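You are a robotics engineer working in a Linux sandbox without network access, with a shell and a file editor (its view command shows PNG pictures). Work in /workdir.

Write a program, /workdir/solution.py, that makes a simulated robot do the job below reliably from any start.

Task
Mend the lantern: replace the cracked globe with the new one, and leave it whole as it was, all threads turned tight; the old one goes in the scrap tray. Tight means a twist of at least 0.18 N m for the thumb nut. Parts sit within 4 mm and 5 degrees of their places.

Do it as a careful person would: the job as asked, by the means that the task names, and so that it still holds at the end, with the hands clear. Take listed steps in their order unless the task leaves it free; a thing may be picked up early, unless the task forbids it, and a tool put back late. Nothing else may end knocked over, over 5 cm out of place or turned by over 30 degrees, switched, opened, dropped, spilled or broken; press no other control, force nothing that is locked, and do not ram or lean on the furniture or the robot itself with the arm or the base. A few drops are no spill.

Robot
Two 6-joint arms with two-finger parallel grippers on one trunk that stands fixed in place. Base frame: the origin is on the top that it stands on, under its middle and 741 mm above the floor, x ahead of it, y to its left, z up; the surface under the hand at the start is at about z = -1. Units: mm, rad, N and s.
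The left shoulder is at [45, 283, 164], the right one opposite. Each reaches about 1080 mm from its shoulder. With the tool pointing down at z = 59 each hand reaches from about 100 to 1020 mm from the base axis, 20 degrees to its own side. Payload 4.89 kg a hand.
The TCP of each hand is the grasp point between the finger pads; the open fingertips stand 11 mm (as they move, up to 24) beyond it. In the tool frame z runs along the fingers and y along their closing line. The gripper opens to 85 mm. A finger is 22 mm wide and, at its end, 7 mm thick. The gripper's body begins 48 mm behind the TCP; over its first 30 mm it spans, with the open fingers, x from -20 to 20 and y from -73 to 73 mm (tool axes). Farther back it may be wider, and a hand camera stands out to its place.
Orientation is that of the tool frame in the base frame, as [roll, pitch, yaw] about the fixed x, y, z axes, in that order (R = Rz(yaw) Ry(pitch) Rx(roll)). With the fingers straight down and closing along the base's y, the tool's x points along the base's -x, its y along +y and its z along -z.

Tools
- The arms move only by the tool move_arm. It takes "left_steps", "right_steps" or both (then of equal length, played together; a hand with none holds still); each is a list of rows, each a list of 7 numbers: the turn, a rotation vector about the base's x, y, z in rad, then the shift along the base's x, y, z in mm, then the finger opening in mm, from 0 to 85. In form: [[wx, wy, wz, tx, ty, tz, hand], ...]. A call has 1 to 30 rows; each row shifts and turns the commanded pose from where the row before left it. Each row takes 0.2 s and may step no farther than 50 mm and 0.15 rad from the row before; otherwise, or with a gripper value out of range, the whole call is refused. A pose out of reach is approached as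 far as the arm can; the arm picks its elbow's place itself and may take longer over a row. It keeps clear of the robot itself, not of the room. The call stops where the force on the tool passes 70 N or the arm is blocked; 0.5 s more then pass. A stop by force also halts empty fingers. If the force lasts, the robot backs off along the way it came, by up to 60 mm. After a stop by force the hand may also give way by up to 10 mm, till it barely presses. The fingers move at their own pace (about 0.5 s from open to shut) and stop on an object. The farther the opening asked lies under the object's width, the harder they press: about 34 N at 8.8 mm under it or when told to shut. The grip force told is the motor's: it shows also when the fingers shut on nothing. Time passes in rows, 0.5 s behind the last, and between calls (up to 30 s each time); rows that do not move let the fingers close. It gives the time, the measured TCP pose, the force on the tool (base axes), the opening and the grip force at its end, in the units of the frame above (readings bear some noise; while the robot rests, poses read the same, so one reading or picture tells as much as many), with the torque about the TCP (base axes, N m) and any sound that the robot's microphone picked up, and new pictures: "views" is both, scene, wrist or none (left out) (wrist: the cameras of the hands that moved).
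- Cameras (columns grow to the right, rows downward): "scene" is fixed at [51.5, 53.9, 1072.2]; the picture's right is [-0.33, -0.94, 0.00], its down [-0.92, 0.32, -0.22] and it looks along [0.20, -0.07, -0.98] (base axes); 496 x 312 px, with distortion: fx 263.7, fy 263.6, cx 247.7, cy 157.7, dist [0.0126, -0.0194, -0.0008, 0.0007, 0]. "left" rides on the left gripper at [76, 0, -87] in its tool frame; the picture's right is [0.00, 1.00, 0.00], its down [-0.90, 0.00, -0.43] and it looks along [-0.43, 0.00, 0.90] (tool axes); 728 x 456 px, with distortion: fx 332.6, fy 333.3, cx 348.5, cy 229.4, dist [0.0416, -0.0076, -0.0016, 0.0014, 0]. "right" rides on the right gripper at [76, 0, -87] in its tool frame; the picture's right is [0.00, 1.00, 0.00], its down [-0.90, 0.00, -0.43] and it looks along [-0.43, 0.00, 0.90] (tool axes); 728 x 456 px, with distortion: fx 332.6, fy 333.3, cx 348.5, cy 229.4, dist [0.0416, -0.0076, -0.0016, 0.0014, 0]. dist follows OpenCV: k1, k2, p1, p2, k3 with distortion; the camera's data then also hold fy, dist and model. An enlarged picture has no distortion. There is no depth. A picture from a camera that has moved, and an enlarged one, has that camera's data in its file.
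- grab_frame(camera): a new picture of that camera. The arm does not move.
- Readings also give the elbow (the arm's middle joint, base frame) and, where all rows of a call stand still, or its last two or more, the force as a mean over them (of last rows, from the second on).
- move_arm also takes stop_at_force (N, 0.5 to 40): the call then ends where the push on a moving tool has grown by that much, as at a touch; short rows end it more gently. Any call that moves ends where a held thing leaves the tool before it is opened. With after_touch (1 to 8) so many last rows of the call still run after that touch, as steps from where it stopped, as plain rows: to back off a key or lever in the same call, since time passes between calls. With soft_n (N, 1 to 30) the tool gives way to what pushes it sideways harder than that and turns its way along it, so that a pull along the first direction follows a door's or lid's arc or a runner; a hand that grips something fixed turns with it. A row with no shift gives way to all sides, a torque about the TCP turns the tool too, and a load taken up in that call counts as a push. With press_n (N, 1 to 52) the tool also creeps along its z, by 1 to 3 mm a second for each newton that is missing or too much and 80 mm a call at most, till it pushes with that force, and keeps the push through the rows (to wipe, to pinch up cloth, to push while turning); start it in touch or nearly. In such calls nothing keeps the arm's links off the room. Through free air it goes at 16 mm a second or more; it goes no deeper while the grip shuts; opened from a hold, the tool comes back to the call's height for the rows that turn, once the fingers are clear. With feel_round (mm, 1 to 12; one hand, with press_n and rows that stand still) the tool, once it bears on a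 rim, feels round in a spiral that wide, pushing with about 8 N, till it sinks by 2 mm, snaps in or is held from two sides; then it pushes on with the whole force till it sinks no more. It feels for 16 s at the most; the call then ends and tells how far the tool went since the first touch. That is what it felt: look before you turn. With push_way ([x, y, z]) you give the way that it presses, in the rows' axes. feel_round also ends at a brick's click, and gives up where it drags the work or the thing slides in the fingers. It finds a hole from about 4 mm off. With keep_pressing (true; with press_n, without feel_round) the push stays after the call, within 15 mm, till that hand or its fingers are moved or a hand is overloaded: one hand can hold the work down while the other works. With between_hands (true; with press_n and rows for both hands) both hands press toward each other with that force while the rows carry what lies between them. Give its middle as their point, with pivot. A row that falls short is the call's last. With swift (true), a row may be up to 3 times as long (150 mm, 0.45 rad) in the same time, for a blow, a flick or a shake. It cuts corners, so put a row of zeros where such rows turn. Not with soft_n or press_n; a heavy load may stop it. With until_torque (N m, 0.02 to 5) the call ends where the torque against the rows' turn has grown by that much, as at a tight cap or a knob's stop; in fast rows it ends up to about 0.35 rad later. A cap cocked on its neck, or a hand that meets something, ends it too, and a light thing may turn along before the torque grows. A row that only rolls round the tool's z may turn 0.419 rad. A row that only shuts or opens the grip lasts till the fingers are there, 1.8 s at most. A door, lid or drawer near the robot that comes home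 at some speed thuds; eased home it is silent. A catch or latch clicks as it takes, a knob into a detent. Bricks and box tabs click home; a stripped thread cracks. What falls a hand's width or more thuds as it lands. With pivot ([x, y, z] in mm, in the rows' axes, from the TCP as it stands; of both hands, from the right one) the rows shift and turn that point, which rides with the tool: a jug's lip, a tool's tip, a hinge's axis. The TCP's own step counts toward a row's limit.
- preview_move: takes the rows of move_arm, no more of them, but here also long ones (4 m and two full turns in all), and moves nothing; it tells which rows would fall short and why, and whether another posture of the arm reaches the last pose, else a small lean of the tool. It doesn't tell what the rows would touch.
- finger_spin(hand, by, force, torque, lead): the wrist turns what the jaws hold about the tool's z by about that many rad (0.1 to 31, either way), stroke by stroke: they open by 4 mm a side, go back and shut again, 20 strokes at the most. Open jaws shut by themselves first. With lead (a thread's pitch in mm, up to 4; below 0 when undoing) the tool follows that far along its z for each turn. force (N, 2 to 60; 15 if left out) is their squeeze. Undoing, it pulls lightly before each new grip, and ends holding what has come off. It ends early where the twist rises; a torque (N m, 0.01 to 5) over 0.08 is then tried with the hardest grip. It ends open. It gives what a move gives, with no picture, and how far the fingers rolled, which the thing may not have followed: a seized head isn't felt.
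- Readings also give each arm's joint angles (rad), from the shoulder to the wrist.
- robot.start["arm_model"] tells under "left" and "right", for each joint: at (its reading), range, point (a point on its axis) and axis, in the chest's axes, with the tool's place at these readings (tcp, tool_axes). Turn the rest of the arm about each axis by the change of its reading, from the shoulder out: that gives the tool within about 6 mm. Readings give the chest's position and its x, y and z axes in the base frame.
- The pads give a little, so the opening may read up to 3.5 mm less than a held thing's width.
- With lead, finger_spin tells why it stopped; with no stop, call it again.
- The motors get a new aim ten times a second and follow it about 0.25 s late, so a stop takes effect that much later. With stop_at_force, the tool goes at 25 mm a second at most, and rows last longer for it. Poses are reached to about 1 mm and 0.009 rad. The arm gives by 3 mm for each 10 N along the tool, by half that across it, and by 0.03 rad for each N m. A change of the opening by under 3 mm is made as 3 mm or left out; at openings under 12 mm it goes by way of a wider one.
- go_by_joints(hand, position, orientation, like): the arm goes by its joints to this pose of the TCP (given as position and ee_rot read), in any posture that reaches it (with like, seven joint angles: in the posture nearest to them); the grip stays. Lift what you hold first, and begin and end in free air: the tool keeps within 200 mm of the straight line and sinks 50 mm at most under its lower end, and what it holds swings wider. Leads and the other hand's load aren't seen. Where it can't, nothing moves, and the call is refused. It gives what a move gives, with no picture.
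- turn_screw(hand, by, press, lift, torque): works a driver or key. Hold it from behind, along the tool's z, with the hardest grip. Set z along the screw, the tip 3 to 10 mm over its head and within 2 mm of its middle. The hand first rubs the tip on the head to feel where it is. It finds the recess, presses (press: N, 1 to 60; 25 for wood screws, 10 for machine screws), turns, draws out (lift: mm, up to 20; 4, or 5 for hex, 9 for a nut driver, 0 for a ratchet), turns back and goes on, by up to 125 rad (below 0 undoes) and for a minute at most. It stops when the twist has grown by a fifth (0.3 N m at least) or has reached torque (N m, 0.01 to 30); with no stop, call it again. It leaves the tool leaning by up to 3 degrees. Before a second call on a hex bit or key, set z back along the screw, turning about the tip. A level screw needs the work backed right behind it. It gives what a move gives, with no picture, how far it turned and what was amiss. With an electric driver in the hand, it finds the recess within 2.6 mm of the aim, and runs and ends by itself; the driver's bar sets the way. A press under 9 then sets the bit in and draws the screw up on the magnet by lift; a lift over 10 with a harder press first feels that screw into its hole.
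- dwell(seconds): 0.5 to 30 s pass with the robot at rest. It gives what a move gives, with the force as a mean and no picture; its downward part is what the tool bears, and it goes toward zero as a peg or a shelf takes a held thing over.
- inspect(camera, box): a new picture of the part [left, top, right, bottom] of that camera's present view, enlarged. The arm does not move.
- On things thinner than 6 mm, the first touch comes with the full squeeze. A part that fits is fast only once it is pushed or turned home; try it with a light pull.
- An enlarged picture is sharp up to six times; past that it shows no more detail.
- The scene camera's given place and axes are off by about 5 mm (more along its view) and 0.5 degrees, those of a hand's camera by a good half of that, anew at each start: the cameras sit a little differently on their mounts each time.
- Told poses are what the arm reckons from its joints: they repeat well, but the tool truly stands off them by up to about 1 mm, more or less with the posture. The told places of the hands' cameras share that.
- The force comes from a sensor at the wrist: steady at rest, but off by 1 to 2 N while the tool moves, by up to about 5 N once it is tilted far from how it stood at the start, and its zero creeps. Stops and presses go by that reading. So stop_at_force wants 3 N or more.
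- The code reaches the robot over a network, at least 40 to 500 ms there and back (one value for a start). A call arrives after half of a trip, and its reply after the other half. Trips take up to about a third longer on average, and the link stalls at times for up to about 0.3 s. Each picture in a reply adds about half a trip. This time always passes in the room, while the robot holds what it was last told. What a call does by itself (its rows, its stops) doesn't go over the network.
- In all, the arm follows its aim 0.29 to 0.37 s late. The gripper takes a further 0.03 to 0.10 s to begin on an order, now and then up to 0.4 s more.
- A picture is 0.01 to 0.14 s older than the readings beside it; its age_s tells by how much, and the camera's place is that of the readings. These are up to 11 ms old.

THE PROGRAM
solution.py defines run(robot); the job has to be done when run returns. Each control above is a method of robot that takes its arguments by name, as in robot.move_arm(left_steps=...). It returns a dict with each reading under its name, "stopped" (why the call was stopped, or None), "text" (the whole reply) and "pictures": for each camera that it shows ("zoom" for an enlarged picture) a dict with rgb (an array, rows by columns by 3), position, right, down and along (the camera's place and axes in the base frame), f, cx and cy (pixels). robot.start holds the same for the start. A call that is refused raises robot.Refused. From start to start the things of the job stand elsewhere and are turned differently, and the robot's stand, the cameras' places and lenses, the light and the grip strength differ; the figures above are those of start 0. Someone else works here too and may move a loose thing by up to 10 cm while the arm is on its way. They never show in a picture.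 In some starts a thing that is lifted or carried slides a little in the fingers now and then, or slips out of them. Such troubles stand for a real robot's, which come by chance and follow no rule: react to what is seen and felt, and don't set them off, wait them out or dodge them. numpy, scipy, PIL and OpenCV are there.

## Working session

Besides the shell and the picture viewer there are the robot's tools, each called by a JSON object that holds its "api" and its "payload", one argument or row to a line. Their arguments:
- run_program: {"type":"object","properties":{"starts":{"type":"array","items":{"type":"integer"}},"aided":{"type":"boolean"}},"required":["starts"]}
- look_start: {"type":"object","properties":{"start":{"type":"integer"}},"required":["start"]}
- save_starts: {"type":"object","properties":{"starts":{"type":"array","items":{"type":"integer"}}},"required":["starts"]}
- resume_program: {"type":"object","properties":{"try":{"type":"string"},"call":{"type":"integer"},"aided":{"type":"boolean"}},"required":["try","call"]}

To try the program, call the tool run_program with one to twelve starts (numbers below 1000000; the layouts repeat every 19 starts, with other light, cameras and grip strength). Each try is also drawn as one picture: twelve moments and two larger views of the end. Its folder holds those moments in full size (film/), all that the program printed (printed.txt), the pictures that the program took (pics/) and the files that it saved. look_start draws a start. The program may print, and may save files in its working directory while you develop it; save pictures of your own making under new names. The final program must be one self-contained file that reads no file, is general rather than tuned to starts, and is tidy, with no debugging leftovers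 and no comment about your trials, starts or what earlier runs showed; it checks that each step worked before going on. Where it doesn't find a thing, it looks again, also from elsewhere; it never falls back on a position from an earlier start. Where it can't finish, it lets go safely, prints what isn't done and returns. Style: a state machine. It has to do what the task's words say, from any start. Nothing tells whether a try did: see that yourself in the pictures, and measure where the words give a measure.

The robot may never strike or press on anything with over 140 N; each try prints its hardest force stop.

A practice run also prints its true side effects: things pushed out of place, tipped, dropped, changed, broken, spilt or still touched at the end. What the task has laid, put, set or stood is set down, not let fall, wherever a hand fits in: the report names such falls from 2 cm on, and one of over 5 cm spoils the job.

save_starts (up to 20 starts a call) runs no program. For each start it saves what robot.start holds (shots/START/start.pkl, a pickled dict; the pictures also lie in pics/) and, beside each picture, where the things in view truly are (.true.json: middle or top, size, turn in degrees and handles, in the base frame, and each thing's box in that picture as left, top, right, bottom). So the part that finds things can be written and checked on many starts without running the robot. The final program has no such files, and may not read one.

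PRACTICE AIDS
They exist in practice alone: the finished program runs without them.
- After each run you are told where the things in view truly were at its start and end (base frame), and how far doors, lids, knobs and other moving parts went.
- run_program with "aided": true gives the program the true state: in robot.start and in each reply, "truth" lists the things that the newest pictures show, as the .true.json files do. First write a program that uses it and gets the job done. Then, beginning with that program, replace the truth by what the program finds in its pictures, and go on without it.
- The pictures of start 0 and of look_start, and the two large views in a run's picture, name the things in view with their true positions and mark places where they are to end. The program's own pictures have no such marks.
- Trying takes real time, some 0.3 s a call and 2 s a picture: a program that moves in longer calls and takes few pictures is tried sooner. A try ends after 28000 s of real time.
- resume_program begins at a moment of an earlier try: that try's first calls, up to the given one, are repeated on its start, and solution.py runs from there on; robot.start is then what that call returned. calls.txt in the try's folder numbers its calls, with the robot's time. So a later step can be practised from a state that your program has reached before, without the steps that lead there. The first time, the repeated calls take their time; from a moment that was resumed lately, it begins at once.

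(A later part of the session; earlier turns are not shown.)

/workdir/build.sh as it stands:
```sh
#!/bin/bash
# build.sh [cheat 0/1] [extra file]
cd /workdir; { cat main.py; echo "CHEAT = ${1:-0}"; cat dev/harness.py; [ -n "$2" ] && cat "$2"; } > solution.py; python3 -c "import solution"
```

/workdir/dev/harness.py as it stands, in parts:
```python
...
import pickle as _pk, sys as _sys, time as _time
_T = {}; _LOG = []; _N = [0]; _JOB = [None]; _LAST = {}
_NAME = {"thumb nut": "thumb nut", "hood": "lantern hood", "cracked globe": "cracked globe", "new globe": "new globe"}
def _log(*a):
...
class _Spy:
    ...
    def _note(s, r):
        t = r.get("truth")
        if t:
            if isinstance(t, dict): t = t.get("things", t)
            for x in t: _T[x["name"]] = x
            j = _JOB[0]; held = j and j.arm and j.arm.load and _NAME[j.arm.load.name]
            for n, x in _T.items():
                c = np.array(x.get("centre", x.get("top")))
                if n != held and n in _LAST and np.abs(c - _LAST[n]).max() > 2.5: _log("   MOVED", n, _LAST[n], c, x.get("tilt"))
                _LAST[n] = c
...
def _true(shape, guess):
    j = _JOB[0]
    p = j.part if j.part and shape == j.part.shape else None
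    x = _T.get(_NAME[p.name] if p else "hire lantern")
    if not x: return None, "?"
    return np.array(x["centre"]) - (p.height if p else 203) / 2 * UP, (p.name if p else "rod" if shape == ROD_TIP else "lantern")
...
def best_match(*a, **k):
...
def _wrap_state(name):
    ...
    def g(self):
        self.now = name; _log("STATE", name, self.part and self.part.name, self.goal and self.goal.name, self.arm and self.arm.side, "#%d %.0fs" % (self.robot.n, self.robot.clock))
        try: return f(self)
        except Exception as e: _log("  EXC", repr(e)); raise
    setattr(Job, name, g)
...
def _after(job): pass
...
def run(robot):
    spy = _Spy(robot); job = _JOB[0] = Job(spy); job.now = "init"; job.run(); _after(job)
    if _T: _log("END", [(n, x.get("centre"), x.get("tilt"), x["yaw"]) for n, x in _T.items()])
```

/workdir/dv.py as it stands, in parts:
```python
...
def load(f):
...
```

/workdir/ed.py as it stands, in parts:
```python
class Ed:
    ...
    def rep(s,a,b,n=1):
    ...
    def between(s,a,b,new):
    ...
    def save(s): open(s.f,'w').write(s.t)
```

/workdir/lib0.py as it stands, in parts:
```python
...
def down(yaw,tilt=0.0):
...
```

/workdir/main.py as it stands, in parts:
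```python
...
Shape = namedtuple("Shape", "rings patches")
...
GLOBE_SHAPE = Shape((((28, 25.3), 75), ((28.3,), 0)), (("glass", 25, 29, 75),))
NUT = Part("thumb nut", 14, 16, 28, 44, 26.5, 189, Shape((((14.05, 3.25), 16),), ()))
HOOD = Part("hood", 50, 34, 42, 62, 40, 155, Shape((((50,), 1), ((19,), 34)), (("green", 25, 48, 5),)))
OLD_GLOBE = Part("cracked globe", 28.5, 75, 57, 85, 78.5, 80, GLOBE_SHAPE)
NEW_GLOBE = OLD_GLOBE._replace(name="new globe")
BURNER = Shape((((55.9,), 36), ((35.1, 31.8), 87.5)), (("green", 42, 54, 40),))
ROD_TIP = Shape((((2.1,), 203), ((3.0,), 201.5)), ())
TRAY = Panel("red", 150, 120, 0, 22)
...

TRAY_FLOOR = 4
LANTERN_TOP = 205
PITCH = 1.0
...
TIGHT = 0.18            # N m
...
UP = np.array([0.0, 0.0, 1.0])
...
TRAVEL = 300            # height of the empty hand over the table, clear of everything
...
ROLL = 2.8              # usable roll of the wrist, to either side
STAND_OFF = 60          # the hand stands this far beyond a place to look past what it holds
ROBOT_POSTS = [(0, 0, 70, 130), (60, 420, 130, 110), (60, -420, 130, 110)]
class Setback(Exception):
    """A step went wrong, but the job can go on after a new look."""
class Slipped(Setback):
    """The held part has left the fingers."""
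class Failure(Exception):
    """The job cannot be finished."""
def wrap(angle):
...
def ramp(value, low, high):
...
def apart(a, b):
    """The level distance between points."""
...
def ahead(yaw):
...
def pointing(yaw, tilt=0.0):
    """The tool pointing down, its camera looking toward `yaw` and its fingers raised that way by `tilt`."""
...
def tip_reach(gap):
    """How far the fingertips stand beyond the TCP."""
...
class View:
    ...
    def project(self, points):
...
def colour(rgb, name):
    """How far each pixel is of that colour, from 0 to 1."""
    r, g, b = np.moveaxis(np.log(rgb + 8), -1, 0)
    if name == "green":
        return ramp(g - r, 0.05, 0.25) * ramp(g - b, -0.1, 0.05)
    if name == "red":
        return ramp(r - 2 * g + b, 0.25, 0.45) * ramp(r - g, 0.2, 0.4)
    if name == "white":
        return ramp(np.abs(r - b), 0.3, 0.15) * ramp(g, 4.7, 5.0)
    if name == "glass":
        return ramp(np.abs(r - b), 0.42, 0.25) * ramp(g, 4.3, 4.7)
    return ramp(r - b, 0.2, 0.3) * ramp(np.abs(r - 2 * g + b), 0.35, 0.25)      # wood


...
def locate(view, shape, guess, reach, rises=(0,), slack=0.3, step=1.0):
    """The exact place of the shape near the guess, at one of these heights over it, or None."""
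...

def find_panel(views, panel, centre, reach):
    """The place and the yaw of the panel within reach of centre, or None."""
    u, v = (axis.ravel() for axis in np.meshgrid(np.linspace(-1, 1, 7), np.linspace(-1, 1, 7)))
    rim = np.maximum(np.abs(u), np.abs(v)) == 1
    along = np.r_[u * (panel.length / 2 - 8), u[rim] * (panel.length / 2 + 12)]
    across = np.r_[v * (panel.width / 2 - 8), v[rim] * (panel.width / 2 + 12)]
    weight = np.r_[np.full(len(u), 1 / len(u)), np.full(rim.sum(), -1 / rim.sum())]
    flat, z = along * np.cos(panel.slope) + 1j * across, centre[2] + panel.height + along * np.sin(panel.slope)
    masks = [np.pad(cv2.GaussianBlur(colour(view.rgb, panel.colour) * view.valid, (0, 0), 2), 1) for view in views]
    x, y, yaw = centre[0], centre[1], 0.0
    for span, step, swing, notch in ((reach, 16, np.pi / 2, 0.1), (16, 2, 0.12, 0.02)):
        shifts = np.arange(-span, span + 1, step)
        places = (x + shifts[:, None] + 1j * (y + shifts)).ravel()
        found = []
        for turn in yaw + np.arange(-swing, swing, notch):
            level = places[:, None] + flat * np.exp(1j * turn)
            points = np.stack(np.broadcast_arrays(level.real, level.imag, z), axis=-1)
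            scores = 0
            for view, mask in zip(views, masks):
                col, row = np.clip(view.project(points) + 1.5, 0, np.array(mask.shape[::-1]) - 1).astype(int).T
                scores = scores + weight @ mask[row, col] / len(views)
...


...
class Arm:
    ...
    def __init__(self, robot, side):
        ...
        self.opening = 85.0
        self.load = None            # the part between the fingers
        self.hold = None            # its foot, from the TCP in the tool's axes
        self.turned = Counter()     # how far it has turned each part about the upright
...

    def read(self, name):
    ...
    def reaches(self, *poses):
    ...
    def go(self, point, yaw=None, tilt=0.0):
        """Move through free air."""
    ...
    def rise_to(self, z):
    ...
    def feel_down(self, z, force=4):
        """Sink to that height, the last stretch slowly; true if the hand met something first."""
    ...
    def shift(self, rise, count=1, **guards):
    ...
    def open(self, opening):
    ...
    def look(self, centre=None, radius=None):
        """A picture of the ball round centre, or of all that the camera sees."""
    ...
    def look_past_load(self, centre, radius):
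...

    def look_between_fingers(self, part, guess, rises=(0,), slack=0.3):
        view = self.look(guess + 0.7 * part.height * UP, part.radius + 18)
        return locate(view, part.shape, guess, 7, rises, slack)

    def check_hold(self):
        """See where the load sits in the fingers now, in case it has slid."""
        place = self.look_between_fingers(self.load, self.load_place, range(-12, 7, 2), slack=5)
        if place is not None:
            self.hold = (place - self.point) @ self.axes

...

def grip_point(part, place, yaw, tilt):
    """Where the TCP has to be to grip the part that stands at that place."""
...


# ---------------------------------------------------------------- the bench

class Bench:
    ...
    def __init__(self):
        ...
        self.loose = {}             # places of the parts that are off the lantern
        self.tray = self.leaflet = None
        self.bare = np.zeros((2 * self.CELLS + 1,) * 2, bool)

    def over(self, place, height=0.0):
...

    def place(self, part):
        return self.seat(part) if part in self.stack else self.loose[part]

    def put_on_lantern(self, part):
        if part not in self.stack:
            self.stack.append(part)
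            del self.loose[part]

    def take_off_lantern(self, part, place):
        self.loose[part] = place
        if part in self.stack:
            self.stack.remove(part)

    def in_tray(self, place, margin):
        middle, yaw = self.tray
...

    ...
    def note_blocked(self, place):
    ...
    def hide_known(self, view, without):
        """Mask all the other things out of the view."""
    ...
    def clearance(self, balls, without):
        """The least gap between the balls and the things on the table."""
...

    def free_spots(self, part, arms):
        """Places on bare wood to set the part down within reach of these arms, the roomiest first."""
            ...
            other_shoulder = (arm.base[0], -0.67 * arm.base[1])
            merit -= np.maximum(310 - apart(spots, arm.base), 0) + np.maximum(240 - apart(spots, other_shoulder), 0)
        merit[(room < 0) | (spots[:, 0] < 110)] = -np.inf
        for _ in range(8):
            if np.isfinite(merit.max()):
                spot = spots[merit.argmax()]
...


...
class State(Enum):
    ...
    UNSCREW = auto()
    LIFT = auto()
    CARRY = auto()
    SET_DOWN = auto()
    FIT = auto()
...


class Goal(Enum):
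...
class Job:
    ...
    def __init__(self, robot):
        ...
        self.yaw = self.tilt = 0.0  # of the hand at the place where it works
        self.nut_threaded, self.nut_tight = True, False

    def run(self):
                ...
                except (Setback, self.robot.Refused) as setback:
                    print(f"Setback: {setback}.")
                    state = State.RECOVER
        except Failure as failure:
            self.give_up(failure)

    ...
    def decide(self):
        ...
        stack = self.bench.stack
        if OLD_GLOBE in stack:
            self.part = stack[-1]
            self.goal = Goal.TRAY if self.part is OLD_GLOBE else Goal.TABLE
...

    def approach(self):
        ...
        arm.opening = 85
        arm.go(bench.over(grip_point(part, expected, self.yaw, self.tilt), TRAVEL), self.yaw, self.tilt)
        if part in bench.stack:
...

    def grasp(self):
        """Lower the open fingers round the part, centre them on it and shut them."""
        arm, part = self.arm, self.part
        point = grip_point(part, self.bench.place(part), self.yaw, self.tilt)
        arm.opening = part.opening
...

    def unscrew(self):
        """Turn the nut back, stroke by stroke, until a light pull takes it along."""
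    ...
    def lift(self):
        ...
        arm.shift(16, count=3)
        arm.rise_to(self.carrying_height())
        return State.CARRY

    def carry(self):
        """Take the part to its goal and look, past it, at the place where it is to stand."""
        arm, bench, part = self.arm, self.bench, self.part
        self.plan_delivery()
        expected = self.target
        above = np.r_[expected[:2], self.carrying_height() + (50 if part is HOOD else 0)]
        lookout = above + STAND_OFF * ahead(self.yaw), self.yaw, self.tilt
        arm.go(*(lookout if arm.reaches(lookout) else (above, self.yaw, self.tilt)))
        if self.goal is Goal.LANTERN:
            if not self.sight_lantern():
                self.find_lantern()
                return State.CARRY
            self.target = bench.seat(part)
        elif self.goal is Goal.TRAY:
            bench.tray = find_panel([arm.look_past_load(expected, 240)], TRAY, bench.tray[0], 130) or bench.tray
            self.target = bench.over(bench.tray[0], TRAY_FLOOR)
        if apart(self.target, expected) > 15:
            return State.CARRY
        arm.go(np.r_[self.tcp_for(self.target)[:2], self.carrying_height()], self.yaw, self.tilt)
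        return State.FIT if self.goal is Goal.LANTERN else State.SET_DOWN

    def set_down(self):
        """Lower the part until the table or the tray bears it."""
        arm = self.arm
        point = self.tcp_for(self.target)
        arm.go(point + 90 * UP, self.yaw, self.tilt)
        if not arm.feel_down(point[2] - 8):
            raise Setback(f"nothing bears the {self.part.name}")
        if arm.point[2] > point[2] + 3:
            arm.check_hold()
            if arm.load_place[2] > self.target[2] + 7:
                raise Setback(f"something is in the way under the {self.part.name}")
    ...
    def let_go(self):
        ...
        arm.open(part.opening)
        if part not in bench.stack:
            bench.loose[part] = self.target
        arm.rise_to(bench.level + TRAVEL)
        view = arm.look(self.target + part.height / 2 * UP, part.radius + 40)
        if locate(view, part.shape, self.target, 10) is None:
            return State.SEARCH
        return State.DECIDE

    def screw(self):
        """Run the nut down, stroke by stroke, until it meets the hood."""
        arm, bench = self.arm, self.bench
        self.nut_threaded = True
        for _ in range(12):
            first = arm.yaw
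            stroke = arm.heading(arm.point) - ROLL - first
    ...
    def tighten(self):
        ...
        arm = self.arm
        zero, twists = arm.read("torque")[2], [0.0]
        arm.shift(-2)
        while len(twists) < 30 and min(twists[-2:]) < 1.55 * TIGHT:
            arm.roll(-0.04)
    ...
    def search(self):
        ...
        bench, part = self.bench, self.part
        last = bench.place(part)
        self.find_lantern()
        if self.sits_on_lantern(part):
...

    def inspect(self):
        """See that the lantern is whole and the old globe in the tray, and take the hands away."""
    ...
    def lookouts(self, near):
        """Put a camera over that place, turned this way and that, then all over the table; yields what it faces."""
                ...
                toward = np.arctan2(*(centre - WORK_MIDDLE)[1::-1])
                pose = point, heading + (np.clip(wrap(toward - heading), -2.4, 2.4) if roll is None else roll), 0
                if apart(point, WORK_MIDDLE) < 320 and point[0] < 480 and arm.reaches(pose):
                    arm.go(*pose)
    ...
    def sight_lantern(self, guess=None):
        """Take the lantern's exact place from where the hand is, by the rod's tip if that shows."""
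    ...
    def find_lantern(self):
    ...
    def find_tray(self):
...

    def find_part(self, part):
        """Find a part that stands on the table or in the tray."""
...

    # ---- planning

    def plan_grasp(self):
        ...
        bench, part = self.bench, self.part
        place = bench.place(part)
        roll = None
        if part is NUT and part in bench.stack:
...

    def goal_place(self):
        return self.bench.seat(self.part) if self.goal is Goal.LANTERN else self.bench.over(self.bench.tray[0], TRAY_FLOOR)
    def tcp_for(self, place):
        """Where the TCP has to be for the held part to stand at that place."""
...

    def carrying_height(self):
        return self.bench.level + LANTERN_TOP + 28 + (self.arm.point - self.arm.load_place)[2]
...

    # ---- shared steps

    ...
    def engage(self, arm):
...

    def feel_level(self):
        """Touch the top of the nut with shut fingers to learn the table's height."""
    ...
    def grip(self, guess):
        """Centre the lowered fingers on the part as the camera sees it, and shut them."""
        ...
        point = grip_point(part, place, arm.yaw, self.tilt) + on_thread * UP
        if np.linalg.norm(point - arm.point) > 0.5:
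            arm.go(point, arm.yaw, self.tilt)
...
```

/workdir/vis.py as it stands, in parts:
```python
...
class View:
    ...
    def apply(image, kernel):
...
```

```bash
cd /workdir && cp main.py main_v1.py && cat ed.py && cat > e1.py <<'E'
from ed import Ed
e=Ed()
e.rep('Shape((((14.05, 3.25), 16),), ()))','Shape((((14.05, 3.25), 16),), (("warm", 6, 13, 16),)))')
e.rep('''    if name == "red":''','''    if name == "warm":
        return ramp(r - g, -0.12, -0.04)
    if name == "red":''')
e.rep('''STAND_OFF = 60 ''','''RIGHTING = -0.95        # the tilt at which the hand grips a toppled part, to give it a quarter turn
STAND_OFF = 60 ''')
e.rep('''TRAY_FLOOR = 4
''','''UPRIGHT, LYING, INVERTED = range(3)     # how a part rests, in quarter turns
TRAY_FLOOR = 4
''')
e.rep('''def find_panel(''','''def is_sooty(view, place):
    """Whether the globe that stands there is the old one, whose wall is much darker than its rim."""
    toward = np.arctan2(*(view.origin - place)[1::-1])
    arc = np.array([ahead(toward + turn) for turn in np.linspace(-0.7, 0.7, 15)])
    pixels = view.project(place + np.array([28.5 * arc + 50 * UP, 26.7 * arc + 75 * UP]))
    wall, rim = np.median(cv2.remap(view.rgb[..., 2], pixels.astype(np.float32), None, cv2.INTER_LINEAR), axis=1)
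    return wall < 0.42 * rim


def find_panel(''')
e.rep('''                self.load = None
                raise Slipped("the part slipped out of the fingers")''','''                lost, self.load, self.opening = self.load, None, 85
                raise Slipped(f"the {lost.name} slipped out of the fingers")''')
e.rep('''    def look_between_fingers(self, part, guess, rises=(0,), slack=0.3):
        view = self.look(guess + 0.7 * part.height * UP, part.radius + 18)
        return locate(view, part.shape, guess, 7, rises, slack)
''','''    def look_between_fingers(self, part, place):
        return self.look(place + 0.7 * part.height * UP, part.radius + 18)
''')
e.rep('''        place = self.look_between_fingers(self.load, self.load_place, range(-12, 7, 2), slack=5)
''','''        view = self.look_between_fingers(self.load, self.load_place)
        place = locate(view, self.load.shape, self.load_place, 7, range(-12, 7, 2), slack=5)
''')
e.between('def grip_point(','# ---------------------------------------------------------------- the bench','''def grip_point(part, place, yaw, tilt, rest=UPRIGHT):
    """Where the TCP has to be to grip the part at that place. A lying part has its top toward `yaw`."""
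    reach = tip_reach(part.width)
    foot, up, front, slant, height = place, UP, ahead(yaw), tilt, part.grip - reach
    if rest == LYING:
        up, front, slant, height = ahead(yaw), -UP, tilt + np.pi / 2, min(height, part.height / 2)
        foot = place + part.radius * UP - part.height / 2 * up
    tips = foot + (height + 11 * abs(np.sin(slant))) * up + 5 * np.sin(slant) * front
    return tips - pointing(yaw, tilt).apply(reach * UP)


''')
e.save()
E
python3 e1.py; grep -n "the bench" -B16 main.py | head -30
```

```text
class Ed:
    def __init__(s,f='/workdir/main.py'): s.f=f; s.t=open(f).read()
    def rep(s,a,b,n=1):
        assert s.t.count(a)>=1 and (n==0 or s.t.count(a)==n),(s.t.count(a),a); s.t=s.t.replace(a,b)
    def between(s,a,b,new):
        i=s.t.index(a); j=s.t.index(b,i+1); s.t=s.t[:i]+new+s.t[j:]
    def save(s): open(s.f,'w').write(s.t)
512-        knuckle = middles[-1] - 100 * ahead(heading)
513-        wrist = [knuckle, knuckle - self.sidestep * ahead(heading + np.pi / 2)]
514-        return np.c_[np.vstack([middles, wrist]), np.r_[local[:, 3], 60, 60]]
515-
516-
517-def grip_point(part, place, yaw, tilt, rest=UPRIGHT):
518-    """Where the TCP has to be to grip the part at that place. A lying part has its top toward `yaw`."""
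519-    reach = tip_reach(part.width)
520-    foot, up, front, slant, height = place, UP, ahead(yaw), tilt, part.grip - reach
521-    if rest == LYING:
522-        up, front, slant, height = ahead(yaw), -UP, tilt + np.pi / 2, min(height, part.height / 2)
523-        foot = place + part.radius * UP - part.height / 2 * up
524-    tips = foot + (height + 11 * abs(np.sin(slant))) * up + 5 * np.sin(slant) * front
525-    return tips - pointing(yaw, tilt).apply(reach * UP)
526-
527-
528:# ---------------------------------------------------------------- the bench
```

```bash
cd /workdir && cat > e2.py <<'E'
from ed import Ed
e=Ed()
e.rep('tilt, rest=UPRIGHT):','tilt, lie=UPRIGHT):'); e.rep('if rest == LYING','if lie == LYING')
e.rep('''        self.tray = self.leaflet = None
''','''        self.toppled = {}           # of those that do not stand upright: how they lie, and their top's yaw
        self.fallen = {}            # offsets from their seats of parts that have dropped onto the lantern
        self.tray = self.leaflet = None
''')
e.between('    def place(self, part):','    def in_tray(','''    def place(self, part):
        return self.seat(part) + self.fallen.get(part, 0) if part in self.stack else self.loose[part]

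    def put_on_lantern(self, part):
        self.stack.append(part)
        del self.loose[part]

    def take_off_lantern(self, part, place):
        self.loose[part] = place
        self.fallen.pop(part, None)
        if part in self.stack:
            self.stack.remove(part)

''')
e.rep('''    def free_spots(''','''    def highest_between(self, start, end, part):
        """The height of the tallest thing that the part passes over on a straight way."""
        posts = self.posts(part)
        near = apart(np.linspace(start, end, 40)[:, None], posts).min(axis=0) < posts[:, 2] + part.radius + 15
        return posts[near, 3].max(initial=0)

    def free_spots(''')
e.rep('''np.maximum(240 - apart(spots, other_shoulder), 0)
''','''np.maximum(240 - apart(spots, other_shoulder), 0)
            merit -= 3 * np.maximum(apart(spots, arm.base) - 770, 0)
''')
e.rep('''        for _ in range(8):
            if np.isfinite''','''        for _ in range(16):
            if np.isfinite''')
e.rep('''    LIFT = auto()
''','''    LIFT = auto()
    TURN_UP = auto()
''')
e.rep('''        self.nut_threaded, self.nut_tight = True, False
''','''        self.lie = UPRIGHT          # of the part at that place
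        self.nut_threaded, self.nut_tight, self.set_in_tray = True, False, False
''')
e.rep('''        if OLD_GLOBE in stack:
            self.part = stack[-1]''','''        if OLD_GLOBE in stack or self.bench.fallen:
            self.part = stack[-1]''')
e.rep('''grip_point(part, expected, self.yaw, self.tilt), TRAVEL)''','''grip_point(part, expected, self.yaw, self.tilt, self.lie), TRAVEL)''')
e.between('''        arm.go(bench.over(grip_point(part, expected''','''    def unscrew(''','''        above = bench.over(grip_point(part, expected, self.yaw, self.tilt, self.lie), TRAVEL)
        arm.go(above, self.yaw, 0 if self.tilt and arm.reaches((above, self.yaw, 0)) else self.tilt)
        if part not in bench.stack:
            if not self.sight_part(part, expected, 40):
                return State.SEARCH
        elif not self.sight_lantern():
            self.find_lantern()
            return State.DECIDE
        as_planned = apart(bench.place(part), expected) < 12 and bench.lie(part)[0] == self.lie
        return State.GRASP if as_planned else State.DECIDE

    def grasp(self):
        """Lower the open fingers round the part, centre them on it and shut them."""
        arm, bench, part = self.arm, self.bench, self.part
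        if self.lie == LYING:
            self.yaw += wrap(2 * (bench.lie(part)[1] - self.yaw)) / 2
        point = grip_point(part, bench.place(part), self.yaw, self.tilt, self.lie)
        arm.opening = part.opening
        if self.tilt:
            arm.go(bench.over(point, TRAVEL), self.yaw, self.tilt)
        arm.go(np.r_[point[:2], max(point[2] + 40, bench.level + 115)], self.yaw, self.tilt)
        if arm.feel_down(point[2], force=6):
            raise Setback(f"the hand met something on the way down to the {part.name}")
        self.grip(bench.place(part))
        if part is NUT and part in bench.stack:
            if self.goal is Goal.LANTERN:
                return State.SCREW
            if self.nut_threaded:
                return State.UNSCREW
        return State.LIFT

''')
e.rep('''    def put_on_lantern(''','''    def lie(self, part):
        return self.toppled.get(part, (UPRIGHT, None))

    def put_on_lantern(''')
e.between('''        arm.rise_to(self.carrying_height())
        return State.CARRY

    def carry(''','''    def set_down(''','''        arm.rise_to(self.carrying_height())
        return State.TURN_UP if self.tilt == RIGHTING else State.CARRY

    def turn_up(self):
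        """Give a toppled part a quarter turn toward the upright; the hand tilts as it carries it."""
        arm, part = self.arm, self.part
        on_side, on_end = part.radius, part.height / 2
        before, after = (on_side, on_end) if self.lie == LYING else (on_end, on_side)
        arm.hold = arm.hold + (before * UP - after * ahead(self.yaw)) @ arm.axes
        self.tilt, self.lie = self.tilt + np.pi / 2, self.lie - 1
        return State.CARRY

    def carry(self):
        """Take the part to its goal; look past it at the lantern or the tray, in case they have moved."""
        arm, bench, part = self.arm, self.bench, self.part
        self.plan_delivery()
        expected = self.target
        if self.goal is not Goal.TABLE:
            lookout = expected + STAND_OFF * ahead(self.yaw)
            within_reach = arm.reaches((bench.over(lookout, TRAVEL), self.yaw, 0))
            self.carry_to(lookout if within_reach else expected, 50 if part is HOOD else 0)
        if self.goal is Goal.LANTERN:
            if not self.sight_lantern():
                self.find_lantern()
            self.target = bench.seat(part)
        elif self.goal is Goal.TRAY:
            bench.tray = find_panel([arm.look_past_load(expected, 240)], TRAY, bench.tray[0], 130) or bench.tray
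            self.target = bench.over(bench.tray[0], TRAY_FLOOR)
        if apart(self.target, expected) > 15:
            return State.CARRY
        self.carry_to(self.tcp_for(self.target))
        return State.FIT if self.goal is Goal.LANTERN else State.SET_DOWN

''')
e.between('''        if part not in bench.stack:
            bench.loose[part] = self.target''','''    def screw(''','''        arm.rise_to(bench.level + TRAVEL)
        if part in bench.stack:
            view = arm.look(self.target + part.height / 2 * UP, part.radius + 40)
            return State.SEARCH if locate(view, part.shape, self.target, 6) is None else State.DECIDE
        bench.loose[part] = self.target
        if part is OLD_GLOBE:
            self.set_in_tray = self.goal is Goal.TRAY
        if self.tilt and arm.reaches((arm.point, self.yaw, 0)):
            arm.go(arm.point, self.yaw)
        return State.DECIDE if self.sight_part(part, self.target, 20) else State.SEARCH

''')
e.rep('''        zero, twists = arm.read("torque")[2], [0.0]
        arm.shift(-2)
        while len(twists) < 30 and min(twists[-2:]) < 1.55 * TIGHT:''','''        zero, twists = arm.read("torque")[2], [0.0, 0.0]
        arm.shift(-2)
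        zero = (zero + arm.read("torque")[2]) / 2
        while len(twists) < 30 and np.mean(twists[-3:]) < 1.6 * TIGHT:''')
e.between('''        last = bench.place(part)
        self.find_lantern()''','''    def inspect(''','''        if not (part is NUT and self.nut_threaded):
            bench.take_off_lantern(part, bench.over(bench.place(part)))
        over_lantern = part in bench.loose and apart(bench.loose[part], bench.lantern) < 70
        self.find_lantern()
        if over_lantern:
            self.look_on_lantern(part)
        self.find_tray()
        for loose in sorted(bench.loose, key=lambda other: other is part):
            self.find_part(loose)
        return State.DECIDE

    def recover(self):
        """Draw back from a setback. A part that is still held is set aside, unless its goal has just moved."""
        arm, bench = self.arm, self.bench
        if arm and arm.load and arm.load not in bench.stack:
            arm.rise_to(self.carrying_height())
            lantern = bench.lantern
            if not self.tilt:
                self.find_lantern()
            if self.goal is Goal.TABLE and self.target is not None:
                bench.note_blocked(self.target)
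            if apart(lantern, bench.lantern) < 3:
                self.goal = Goal.TABLE
            return State.CARRY
        if arm:
            arm.open(arm.load.opening if arm.load else arm.opening)
            arm.rise_to(bench.level + TRAVEL)
            arm.open(85)
        return State.SEARCH if self.part else State.SURVEY

''')
e.rep('''                    print(f"Setback: {setback}.")
''','''                    print(f"Setback: {setback}.")
                    if isinstance(setback, Slipped) and self.part in self.bench.loose:
                        self.bench.loose[self.part] = self.bench.over(self.arm.point)
''')
e.rep('''                pose = point, heading + (np.clip(wrap(toward - heading), -2.4, 2.4) if roll is None else roll), 0
''','''                yaw = heading + (np.clip(wrap(toward - heading), -2.4, 2.4) if roll is None else roll)
                pose = point + (STAND_OFF if arm.load else 0) * ahead(yaw), yaw, 0
''')
e.between('''    def find_part(''','''    # ---- planning''','''    def sight_part(self, part, guess, reach):
        """Take, from where the hand is, the exact place of a loose part near the guess and how it lies."""
        bench = self.bench
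        guess = bench.over(guess, TRAY_FLOOR * bench.in_tray(guess, 0))
        view = self.arm.look(guess + part.height / 2 * UP, part.radius + reach + 20)
        place = locate(view, part.shape, guess, reach)
        if place is None:
            return False
        bench.loose[part] = place
        bench.toppled.pop(part, None)
        return True

    def find_part(self, part):
        """Find a loose part on the table or in the tray."""
        bench = self.bench
        for number, centre in enumerate(self.lookouts(bench.loose[part])):
            if number == 0 and self.sight_part(part, centre, 25):
                return
            view = self.arm.look(centre, 190)
            bench.hide_known(view, part)
            guess, score = best_match([view], part.shape, centre, 260, 1.3)
            if score > 0.15 and self.sight_part(part, guess, 10):
                return
        raise Failure(f"the {part.name} was not found")

    def look_on_lantern(self, part):
        """See whether the part has dropped onto the lantern; from aslant, so that no ring below is taken for it."""
        arm, bench = self.arm, self.bench
        seat = bench.seat(part)
        for roll in (0, -1.2, 1.2, -2.4, 2.4):
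            yaw = arm.heading(seat) + roll
            pose = bench.over(seat, TRAVEL) - STAND_OFF * ahead(yaw), yaw, 0
            if arm.reaches(pose):
                arm.go(*pose)
                place = locate(arm.look(seat + part.height / 2 * UP, part.radius + 35), part.shape, seat, 14, (0, 4, 8))
                if place is not None:
                    bench.put_on_lantern(part)
                    bench.fallen[part] = place - seat
                return

''')
e.between('''        place = bench.place(part)
        roll = None''','''    def goal_place(''','''        place, (lie, along) = bench.place(part), bench.lie(part)
        roll, tilts = None, (RIGHTING, 0) if lie else (0,) if part in bench.stack else (0, -0.3, 0.3, -0.6, 0.6)
        if part is NUT and part in bench.stack:
            roll = ROLL if self.goal is Goal.LANTERN else -ROLL
        for tilt in tilts:
            self.tilt, self.lie, relay = tilt, lie, None
            for arm in sorted(self.arms, key=lambda arm: (arm is not self.arm, apart(arm.base, place))):
                self.engage(arm)
                self.yaw = self.choose_yaw(place, [(tilt, lie)], roll, along)
                if self.yaw is None:
                    continue
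                if self.goal is Goal.TABLE or (not tilt and not lie and self.choose_yaw(self.goal_place()) is not None):
                    return True
                relay = relay or (arm, self.yaw)
            if relay:
                self.engage(relay[0])
                self.yaw, self.goal = relay[1], Goal.TABLE
                return True
        return False

    def plan_delivery(self):
        """Choose the place and the yaw at which the held part is put down."""
        arm, part = self.arm, self.part
        if self.goal is not Goal.TABLE:
            self.target = self.goal_place()
            as_it_was = arm.yaw - sum(each.turned[part] for each in self.arms)
            rolls = {NUT: ROLL, HOOD: wrap(as_it_was - arm.heading(self.target))}
            self.yaw = self.choose_yaw(self.target, roll=rolls.get(part))
            if self.yaw is not None:
                return
            self.goal = Goal.TABLE
        stances = [(self.tilt, self.lie)] + [(RIGHTING, self.lie)] * (self.lie != UPRIGHT)
        for self.target in self.bench.free_spots(part, [arm] if OLD_GLOBE in self.bench.stack else self.arms):
            self.yaw = self.choose_yaw(self.target, stances)
            if self.yaw is not None:
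                return
        raise Failure(f"there is no room to set the {part.name} down")

    def choose_yaw(self, place, stances=((0, UPRIGHT),), roll=None, only=None):
        """A yaw, near that roll, at which the hand gets at the part in that place in each (tilt, lie), or None."""
        arm, bench, part = self.arm, self.bench, self.part
        heading = arm.heading(place)
        wish = np.clip(arm.yaw - heading, -2.4, 2.4) if roll is None else np.clip(roll, -ROLL, ROLL)
        options = []
        for yaw in heading + (np.r_[wish, np.linspace(-2.6, 2.6, 21)] if only is None else np.r_[wrap(only - heading)]):
            poses = [(grip_point(part, place, yaw, tilt, lie), yaw, tilt) for tilt, lie in stances]
            balls = np.vstack([arm.balls(*pose, part.opening) for pose in poses])
            if apart(place, bench.lantern) < 20:
                balls = balls[apart(balls, place) > 60]
            room = bench.clearance(balls, part)
            if room > 2:
                options.append((3 * abs(yaw - heading - wish) - min(room, 25), poses))
        for _, poses in sorted(options, key=lambda option: option[0]):
            way = [(end, yaw, tilt) for point, yaw, tilt in poses for end in (bench.over(point, TRAVEL), point - 8 * UP)]
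            if arm.reaches(*way):
                return poses[0][1]
        return None

''')
e.between('''    def carrying_height(''','''    # ---- shared steps''','''    def carrying_height(self, over=LANTERN_TOP):
        """The TCP's height at which the held part passes over things of that height."""
        return self.bench.level + over + 28 + self.part.grip

    def scrapped(self):
        return self.set_in_tray and self.bench.in_tray(self.bench.loose[OLD_GLOBE], 20)

''')
e.rep('''    def feel_level(''','''    def carry_to(self, point, higher=0):
        """Bring the loaded hand over that point, clear of all that stands on the way."""
        arm = self.arm
        z = self.carrying_height(max(self.bench.highest_between(arm.point, point, self.part), LANTERN_TOP + higher))
        arm.rise_to(z)
        arm.go(np.r_[point[:2], z], self.yaw, self.tilt)

    def feel_level(''')
e.between('''        arm, part = self.arm, self.part
        on_thread = ''','''        if np.linalg.norm(point - arm.point) > 0.5:''','''        arm, part, loose = self.arm, self.part, self.bench.loose
        on_thread = part is NUT and part in self.bench.stack
        place = guess
        if self.lie == UPRIGHT:
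            view = arm.look_between_fingers(part, guess)
            place = locate(view, part.shape, guess, 7, *((range(-6, 7, 2), 5) if on_thread else ()))
            if place is None:
                raise Setback(f"the {part.name} is not between the fingers")
            if part in GLOBES and loose.keys() >= GLOBES and is_sooty(view, place) != (part is OLD_GLOBE):
                loose[OLD_GLOBE], loose[NEW_GLOBE] = loose[NEW_GLOBE], loose[OLD_GLOBE]
                raise Setback(f"the globe between the fingers is not the {part.name}")
        point = grip_point(part, place, arm.yaw, self.tilt, self.lie) + on_thread * UP
''')
e.rep('''BURNER = ''','''GLOBES = {OLD_GLOBE, NEW_GLOBE}
BURNER = ''')
e.save()
E
python3 e2.py && python3 - <<'E'
from ed import Ed
e=Ed('/workdir/dev/harness.py')
e.rep('''    p = j.part if j.part and shape == j.part.shape else None
''','''    ps = [q for q in (NUT, HOOD, OLD_GLOBE, NEW_GLOBE) if q.shape == shape and _NAME[q.name] in _T]
    p = min(ps, key=lambda q: apart(_T[_NAME[q.name]]["centre"], guess)) if ps else None
''')
e.rep('''job.now = "init"; job.run(); _after(job)
''','''job.now = "init"; job.run(); _after(job)
    if _T: _log("YAW0", _Y0)
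''')
e.rep('''            for x in t: _T[x["name"]] = x
''','''            for x in t: _T[x["name"]] = x; _Y0.setdefault(x["name"], x["yaw"])
''')
e.rep('_T = {}; ','_T = {}; _Y0 = {}; ')
e.rep('''        try: return f(self)
''','''        if name == "search" and _T: x = _T.get(_NAME[self.part.name]); _log("  LOST", x and (x["name"], x["centre"], x.get("tilt")))
        try: return f(self)
''')
e.save()
E
./build.sh 0
```

```text
(no output)
```

{"api": "run_program", "payload": {
  "starts": [7,9,15,18,38,39,40,41,42,43,44,47],
  "aided": true
}}

```text
start 7: the program ran to its end; ended at 659 s after 796 calls; force stops 0; side effects: none; picture: runs/018_start7/film.png
truly, at the start (base frame, mm): hire lantern middle [203.0, 98.0, 93.0], turned -119.0 degrees; new globe middle [205.0, -189.0, 29.0], turned 165.0 degrees; lantern hood middle [203.0, 98.0, 164.0], turned -119.0 degrees; thumb nut middle [203.0, 98.0, 189.0], turned -119.0 degrees; scrap tray inside top [186.0, 275.0, -4.0], turned -76.0 degrees; lantern leaflet middle [480.0, 0.0, 125.0], turned -80.0 degrees
truly, at the end (base frame, mm): hire lantern middle [204.0, 97.0, 93.0], turned -117.0 degrees; new globe middle [205.0, -189.0, 29.0], turned 165.0 degrees; lantern hood middle [365.0, -341.0, 9.0], turned -170.0 degrees; thumb nut middle [245.0, -70.0, 0.0], turned -93.0 degrees; cracked globe middle [187.0, -39.0, 29.0], turned -127.0 degrees; scrap tray inside top [186.0, 275.0, -4.0], turned -76.0 degrees
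Setback: the cracked globe is not between the fingers.
Setback: the cracked globe slipped out of the fingers.
Not finished, as the step 'approach' keeps failing: the new globe is not on the lantern; the hood is not on the lantern; the thumb nut is not on the lantern; the cracked globe is not in the scrap tray; the thumb nut has not been tightened.

start 9: the program ran to its end; ended at 501 s after 312 calls; force stops 0; side effects: none; picture: runs/018_start9/film.png
truly, at the start (base frame, mm): hire lantern middle [186.0, -14.0, 92.0], turned -118.0 degrees; new globe middle [391.0, 66.0, 28.0], turned 93.0 degrees; lantern hood middle [186.0, -14.0, 162.0], turned -118.0 degrees; thumb nut middle [186.0, -14.0, 187.0], turned -118.0 degrees; scrap tray inside top [339.0, 232.0, -6.0], turned -102.0 degrees; lantern leaflet middle [604.0, -70.0, 123.0], turned -100.0 degrees
truly, at the end (base frame, mm): hire lantern middle [185.0, -15.0, 92.0], turned -117.0 degrees; new globe middle [185.0, -15.0, 108.0], turned 92.0 degrees; lantern hood middle [185.0, -15.0, 162.0], turned -116.0 degrees; thumb nut middle [185.0, -15.0, 187.0], turned -75.0 degrees; cracked globe middle [339.0, 233.0, 32.0], turned -119.0 degrees; scrap tray inside top [339.0, 232.0, -6.0], turned -102.0 degrees
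The thumb nut withstands 0.31 N m.
Done: the lantern has its new globe and the cracked one is in the scrap tray.

start 15: the program ran to its end; ended at 549 s after 300 calls; force stops 0; side effects: none; picture: runs/018_start15/film.png
truly, at the start (base frame, mm): hire lantern middle [332.0, 147.0, 95.0], turned -72.0 degrees; new globe middle [109.0, -118.0, 31.0], turned 43.0 degrees; lantern hood middle [332.0, 147.0, 165.0], turned -72.0 degrees; thumb nut middle [332.0, 147.0, 190.0], turned -72.0 degrees; cracked globe middle [332.0, 147.0, 111.0], turned -72.0 degrees; scrap tray inside top [154.0, 96.0, -3.0], turned 103.0 degrees; lantern leaflet middle [574.0, 135.0, 126.0], turned -66.0 degrees
truly, at the end (base frame, mm): hire lantern middle [333.0, 147.0, 95.0], turned -69.0 degrees; new globe middle [334.0, 148.0, 111.0], turned 42.0 degrees; lantern hood middle [333.0, 147.0, 165.0], turned -64.0 degrees; thumb nut middle [333.0, 147.0, 190.0], turned -15.0 degrees; cracked globe middle [151.0, 98.0, 35.0], turned -66.0 degrees; scrap tray inside top [154.0, 96.0, -3.0], turned 103.0 degrees
The thumb nut withstands 0.29 N m.
Done: the lantern has its new globe and the cracked one is in the scrap tray.

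start 18: the program ran to its end; ended at 901 s after 571 calls; force stops 0; side effects: none; picture: runs/018_start18/film.png
truly, at the start (base frame, mm): hire lantern middle [248.0, -97.0, 95.0], turned -162.0 degrees; lantern hood middle [248.0, -97.0, 165.0], turned -162.0 degrees; thumb nut middle [248.0, -97.0, 190.0], turned -162.0 degrees; cracked globe middle [248.0, -97.0, 111.0], turned -162.0 degrees; scrap tray inside top [227.0, 119.0, -3.0], turned -91.0 degrees; lantern leaflet middle [464.0, 10.0, 126.0], turned -83.0 degrees; enamel mug middle [634.0, -608.0, 33.0], turned -85.0 degrees
truly, at the end (base frame, mm): hire lantern middle [247.0, -98.0, 95.0], turned -160.0 degrees; new globe middle [208.0, -431.0, 22.0], turned -47.0 degrees; lantern hood middle [440.0, -385.0, 10.0], turned 179.0 degrees; thumb nut middle [321.0, -251.0, 1.0], turned -155.0 degrees; cracked globe middle [226.0, 118.0, 35.0], turned -160.0 degrees; scrap tray inside top [227.0, 119.0, -3.0], turned -91.0 degrees
Setback: the new globe slipped out of the fingers.
Setback: the hand met something on the way down to the new globe.
Setback: the hand met something on the way down to the new globe.
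Setback: the hand met something on the way down to the new globe.
Setback: the hand met something on the way down to the new globe.
Setback: the hand met something on the way down to the new globe.
Setback: the hand met something on the way down to the new globe.
Setback: the hand met something on the way down to the new globe.
Setback: the hand met something on the way down to the new globe.
Not finished, as the step 'approach' keeps failing: the new globe is not on the lantern; the hood is not on the lantern; the thumb nut is not on the lantern; the thumb nut has not been tightened.

start 38: the program ran to its end; ended at 476 s after 304 calls; force stops 0; side effects: none; picture: runs/018_start38/film.png
truly, at the start (base frame, mm): hire lantern middle [175.0, 16.0, 92.0], turned -162.0 degrees; new globe middle [149.0, -140.0, 28.0], turned -3.0 degrees; lantern hood middle [175.0, 16.0, 162.0], turned -162.0 degrees; thumb nut middle [175.0, 16.0, 187.0], turned -162.0 degrees; scrap tray inside top [302.0, 171.0, -6.0], turned -101.0 degrees; lantern leaflet middle [559.0, -100.0, 123.0], turned -106.0 degrees
truly, at the end (base frame, mm): hire lantern middle [175.0, 16.0, 92.0], turned -161.0 degrees; new globe middle [175.0, 15.0, 108.0], turned -3.0 degrees; lantern hood middle [175.0, 15.0, 162.0], turned -161.0 degrees; thumb nut middle [175.0, 16.0, 187.0], turned -97.0 degrees; cracked globe middle [304.0, 172.0, 32.0], turned -161.0 degrees; scrap tray inside top [302.0, 171.0, -6.0], turned -101.0 degrees
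The thumb nut withstands 0.29 N m.
Done: the lantern has its new globe and the cracked one is in the scrap tray.

start 39: the program ran to its end; ended at 598 s after 359 calls; force stops 0; side effects: none; picture: runs/018_start39/film.png
truly, at the start (base frame, mm): hire lantern middle [394.0, -97.0, 92.0], turned -143.0 degrees; new globe middle [169.0, -38.0, 28.0], turned -151.0 degrees; lantern hood middle [394.0, -97.0, 163.0], turned -143.0 degrees; thumb nut middle [394.0, -97.0, 188.0], turned -143.0 degrees; cracked globe middle [394.0, -97.0, 108.0], turned -143.0 degrees; scrap tray inside top [319.0, 242.0, -5.0], turned -95.0 degrees; lantern leaflet middle [658.0, 25.0, 123.0], turned -84.0 degrees; scrap tray middle [319.0, 242.0, 6.0], turned -95.0 degrees
truly, at the end (base frame, mm): hire lantern middle [394.0, -97.0, 92.0], turned -143.0 degrees; new globe middle [394.0, -98.0, 108.0], turned -152.0 degrees; lantern hood middle [394.0, -97.0, 163.0], turned -141.0 degrees; thumb nut middle [394.0, -97.0, 188.0], turned -35.0 degrees; cracked globe middle [318.0, 242.0, 32.0], turned -142.0 degrees; scrap tray inside top [319.0, 242.0, -5.0], turned -95.0 degrees
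Setback: the hood is not between the fingers.
The thumb nut withstands 0.27 N m.
Done: the lantern has its new globe and the cracked one is in the scrap tray.

start 40: the program ran to its end; ended at 609 s after 309 calls; force stops 0; side effects: none; picture: runs/018_start40/film.png
truly, at the start (base frame, mm): hire lantern middle [195.0, 64.0, 101.0], turned -129.0 degrees; new globe middle [96.0, -190.0, 37.0], turned -146.0 degrees; lantern hood middle [195.0, 64.0, 172.0], turned -129.0 degrees; thumb nut middle [195.0, 64.0, 197.0], turned -129.0 degrees; scrap tray inside top [274.0, 269.0, 4.0], turned -98.0 degrees; lantern leaflet middle [482.0, 62.0, 132.0], turned -115.0 degrees; scrap tray middle [274.0, 269.0, 15.0], turned -98.0 degrees
truly, at the end (base frame, mm): hire lantern middle [194.0, 62.0, 101.0], turned -126.0 degrees; new globe middle [194.0, 62.0, 117.0], turned -147.0 degrees; lantern hood middle [194.0, 62.0, 172.0], turned -126.0 degrees; thumb nut middle [194.0, 62.0, 197.0], turned -71.0 degrees; cracked globe middle [274.0, 272.0, 41.0], turned -125.0 degrees; scrap tray inside top [274.0, 269.0, 4.0], turned -98.0 degrees
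The thumb nut withstands 0.28 N m.
Done: the lantern has its new globe and the cracked one is in the scrap tray.

start 41: the program ran to its end; ended at 586 s after 351 calls; force stops 0; side effects: none; picture: runs/018_start41/film.png
truly, at the start (base frame, mm): hire lantern middle [165.0, -57.0, 96.0], turned -112.0 degrees; new globe middle [360.0, -10.0, 32.0], turned 65.0 degrees; lantern hood middle [165.0, -57.0, 166.0], turned -112.0 degrees; thumb nut middle [165.0, -57.0, 191.0], turned -112.0 degrees; cracked globe middle [165.0, -57.0, 112.0], turned -112.0 degrees; scrap tray inside top [313.0, 241.0, -2.0], turned -98.0 degrees; lantern leaflet middle [624.0, 72.0, 127.0], turned -109.0 degrees
truly, at the end (base frame, mm): hire lantern middle [165.0, -58.0, 96.0], turned -112.0 degrees; new globe middle [164.0, -57.0, 112.0], turned 68.0 degrees; lantern hood middle [165.0, -59.0, 166.0], turned -117.0 degrees; thumb nut middle [165.0, -58.0, 191.0], turned 52.0 degrees; cracked globe middle [321.0, 240.0, 36.0], turned -103.0 degrees; scrap tray inside top [313.0, 241.0, -2.0], turned -98.0 degrees
Setback: the cracked globe slipped out of the fingers.
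The thumb nut withstands 0.30 N m.
Done: the lantern has its new globe and the cracked one is in the scrap tray.

start 42: the program ran to its end; ended at 657 s after 330 calls; force stops 0; side effects: none; picture: runs/018_start42/film.png
truly, at the start (base frame, mm): hire lantern middle [274.0, -41.0, 95.0], turned -142.0 degrees; new globe middle [220.0, -255.0, 31.0], turned 0.0 degrees; lantern hood middle [274.0, -41.0, 165.0], turned -142.0 degrees; thumb nut middle [274.0, -41.0, 190.0], turned -142.0 degrees; cracked globe middle [274.0, -41.0, 111.0], turned -142.0 degrees; lantern leaflet middle [584.0, -112.0, 126.0], turned -87.0 degrees
truly, at the end (base frame, mm): hire lantern middle [272.0, -42.0, 95.0], turned -135.0 degrees; new globe middle [273.0, -42.0, 111.0], turned -1.0 degrees; lantern hood middle [272.0, -43.0, 165.0], turned -141.0 degrees; thumb nut middle [272.0, -42.0, 190.0], turned 29.0 degrees; cracked globe middle [216.0, 153.0, 35.0], turned 141.0 degrees; scrap tray inside top [213.0, 146.0, -3.0], turned -82.0 degrees
Setback: the cracked globe slipped out of the fingers.
The thumb nut withstands 0.34 N m.
Done: the lantern has its new globe and the cracked one is in the scrap tray.

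start 43: the program ran to its end; ended at 509 s after 300 calls; force stops 0; side effects: none; picture: runs/018_start43/film.png
truly, at the start (base frame, mm): hire lantern middle [203.0, -76.0, 100.0], turned -84.0 degrees; new globe middle [236.0, -282.0, 36.0], turned 155.0 degrees; lantern hood middle [203.0, -76.0, 170.0], turned -84.0 degrees; thumb nut middle [203.0, -76.0, 195.0], turned -84.0 degrees; scrap tray inside top [213.0, 207.0, 2.0], turned -86.0 degrees; lantern leaflet middle [490.0, -136.0, 131.0], turned -95.0 degrees
truly, at the end (base frame, mm): hire lantern middle [203.0, -76.0, 100.0], turned -84.0 degrees; lantern hood middle [203.0, -76.0, 170.0], turned -84.0 degrees; thumb nut middle [203.0, -76.0, 195.0], turned 6.0 degrees; cracked globe middle [213.0, 206.0, 40.0], turned -83.0 degrees; scrap tray inside top [213.0, 207.0, 2.0], turned -86.0 degrees
The thumb nut withstands 0.29 N m.
Done: the lantern has its new globe and the cracked one is in the scrap tray.

start 44: the program ran to its end; ended at 831 s after 586 calls; force stops 0; side effects: none; picture: runs/018_start44/film.png
truly, at the start (base frame, mm): hire lantern middle [153.0, -80.0, 101.0], turned -82.0 degrees; new globe middle [320.0, -59.0, 37.0], turned 54.0 degrees; lantern hood middle [153.0, -80.0, 172.0], turned -82.0 degrees; thumb nut middle [153.0, -80.0, 197.0], turned -82.0 degrees; cracked globe middle [153.0, -80.0, 117.0], turned -82.0 degrees; scrap tray inside top [293.0, 153.0, 4.0], turned -97.0 degrees; lantern leaflet middle [520.0, -74.0, 132.0], turned -111.0 degrees; enamel mug middle [620.0, -614.0, 40.0], turned -91.0 degrees
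truly, at the end (base frame, mm): hire lantern middle [150.0, -82.0, 101.0], turned -76.0 degrees; new globe middle [348.0, -152.0, 28.0], turned 16.0 degrees; lantern hood middle [380.0, -461.0, 17.0], turned -107.0 degrees; thumb nut middle [289.0, -190.0, 8.0], turned -85.0 degrees; cracked globe middle [294.0, 157.0, 41.0], turned -80.0 degrees; scrap tray inside top [293.0, 153.0, 4.0], turned -97.0 degrees
Setback: the new globe slipped out of the fingers.
Setback: the hand met something on the way down to the new globe.
Setback: the hand met something on the way down to the new globe.
Setback: the hand met something on the way down to the new globe.
Setback: the hand met something on the way down to the new globe.
Setback: the hand met something on the way down to the new globe.
Setback: the hand met something on the way down to the new globe.
Setback: the hand met something on the way down to the new globe.
Setback: the hand met something on the way down to the new globe.
Not finished, as the step 'approach' keeps failing: the new globe is not on the lantern; the hood is not on the lantern; the thumb nut is not on the lantern; the thumb nut has not been tightened.

start 47: the program ran to its end; ended at 471 s after 319 calls; force stops 0; side effects: none; picture: runs/018_start47/film.png
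truly, at the start (base frame, mm): hire lantern middle [186.0, -14.0, 93.0], turned -118.0 degrees; new globe middle [391.0, 66.0, 29.0], turned 93.0 degrees; lantern hood middle [186.0, -14.0, 163.0], turned -118.0 degrees; thumb nut middle [186.0, -14.0, 188.0], turned -118.0 degrees; scrap tray inside top [339.0, 232.0, -5.0], turned -102.0 degrees; lantern leaflet middle [604.0, -70.0, 124.0], turned -100.0 degrees; scrap tray middle [339.0, 232.0, 6.0], turned -102.0 degrees
truly, at the end (base frame, mm): hire lantern middle [180.0, -17.0, 93.0], turned -111.0 degrees; new globe middle [182.0, -17.0, 109.0], turned 92.0 degrees; lantern hood middle [180.0, -17.0, 163.0], turned -110.0 degrees; thumb nut middle [180.0, -17.0, 188.0], turned -77.0 degrees; cracked globe middle [341.0, 232.0, 33.0], turned -109.0 degrees; scrap tray inside top [339.0, 232.0, -5.0], turned -102.0 degrees
The thumb nut withstands 0.28 N m.
Done: the lantern has its new globe and the cracked one is in the scrap tray.
```

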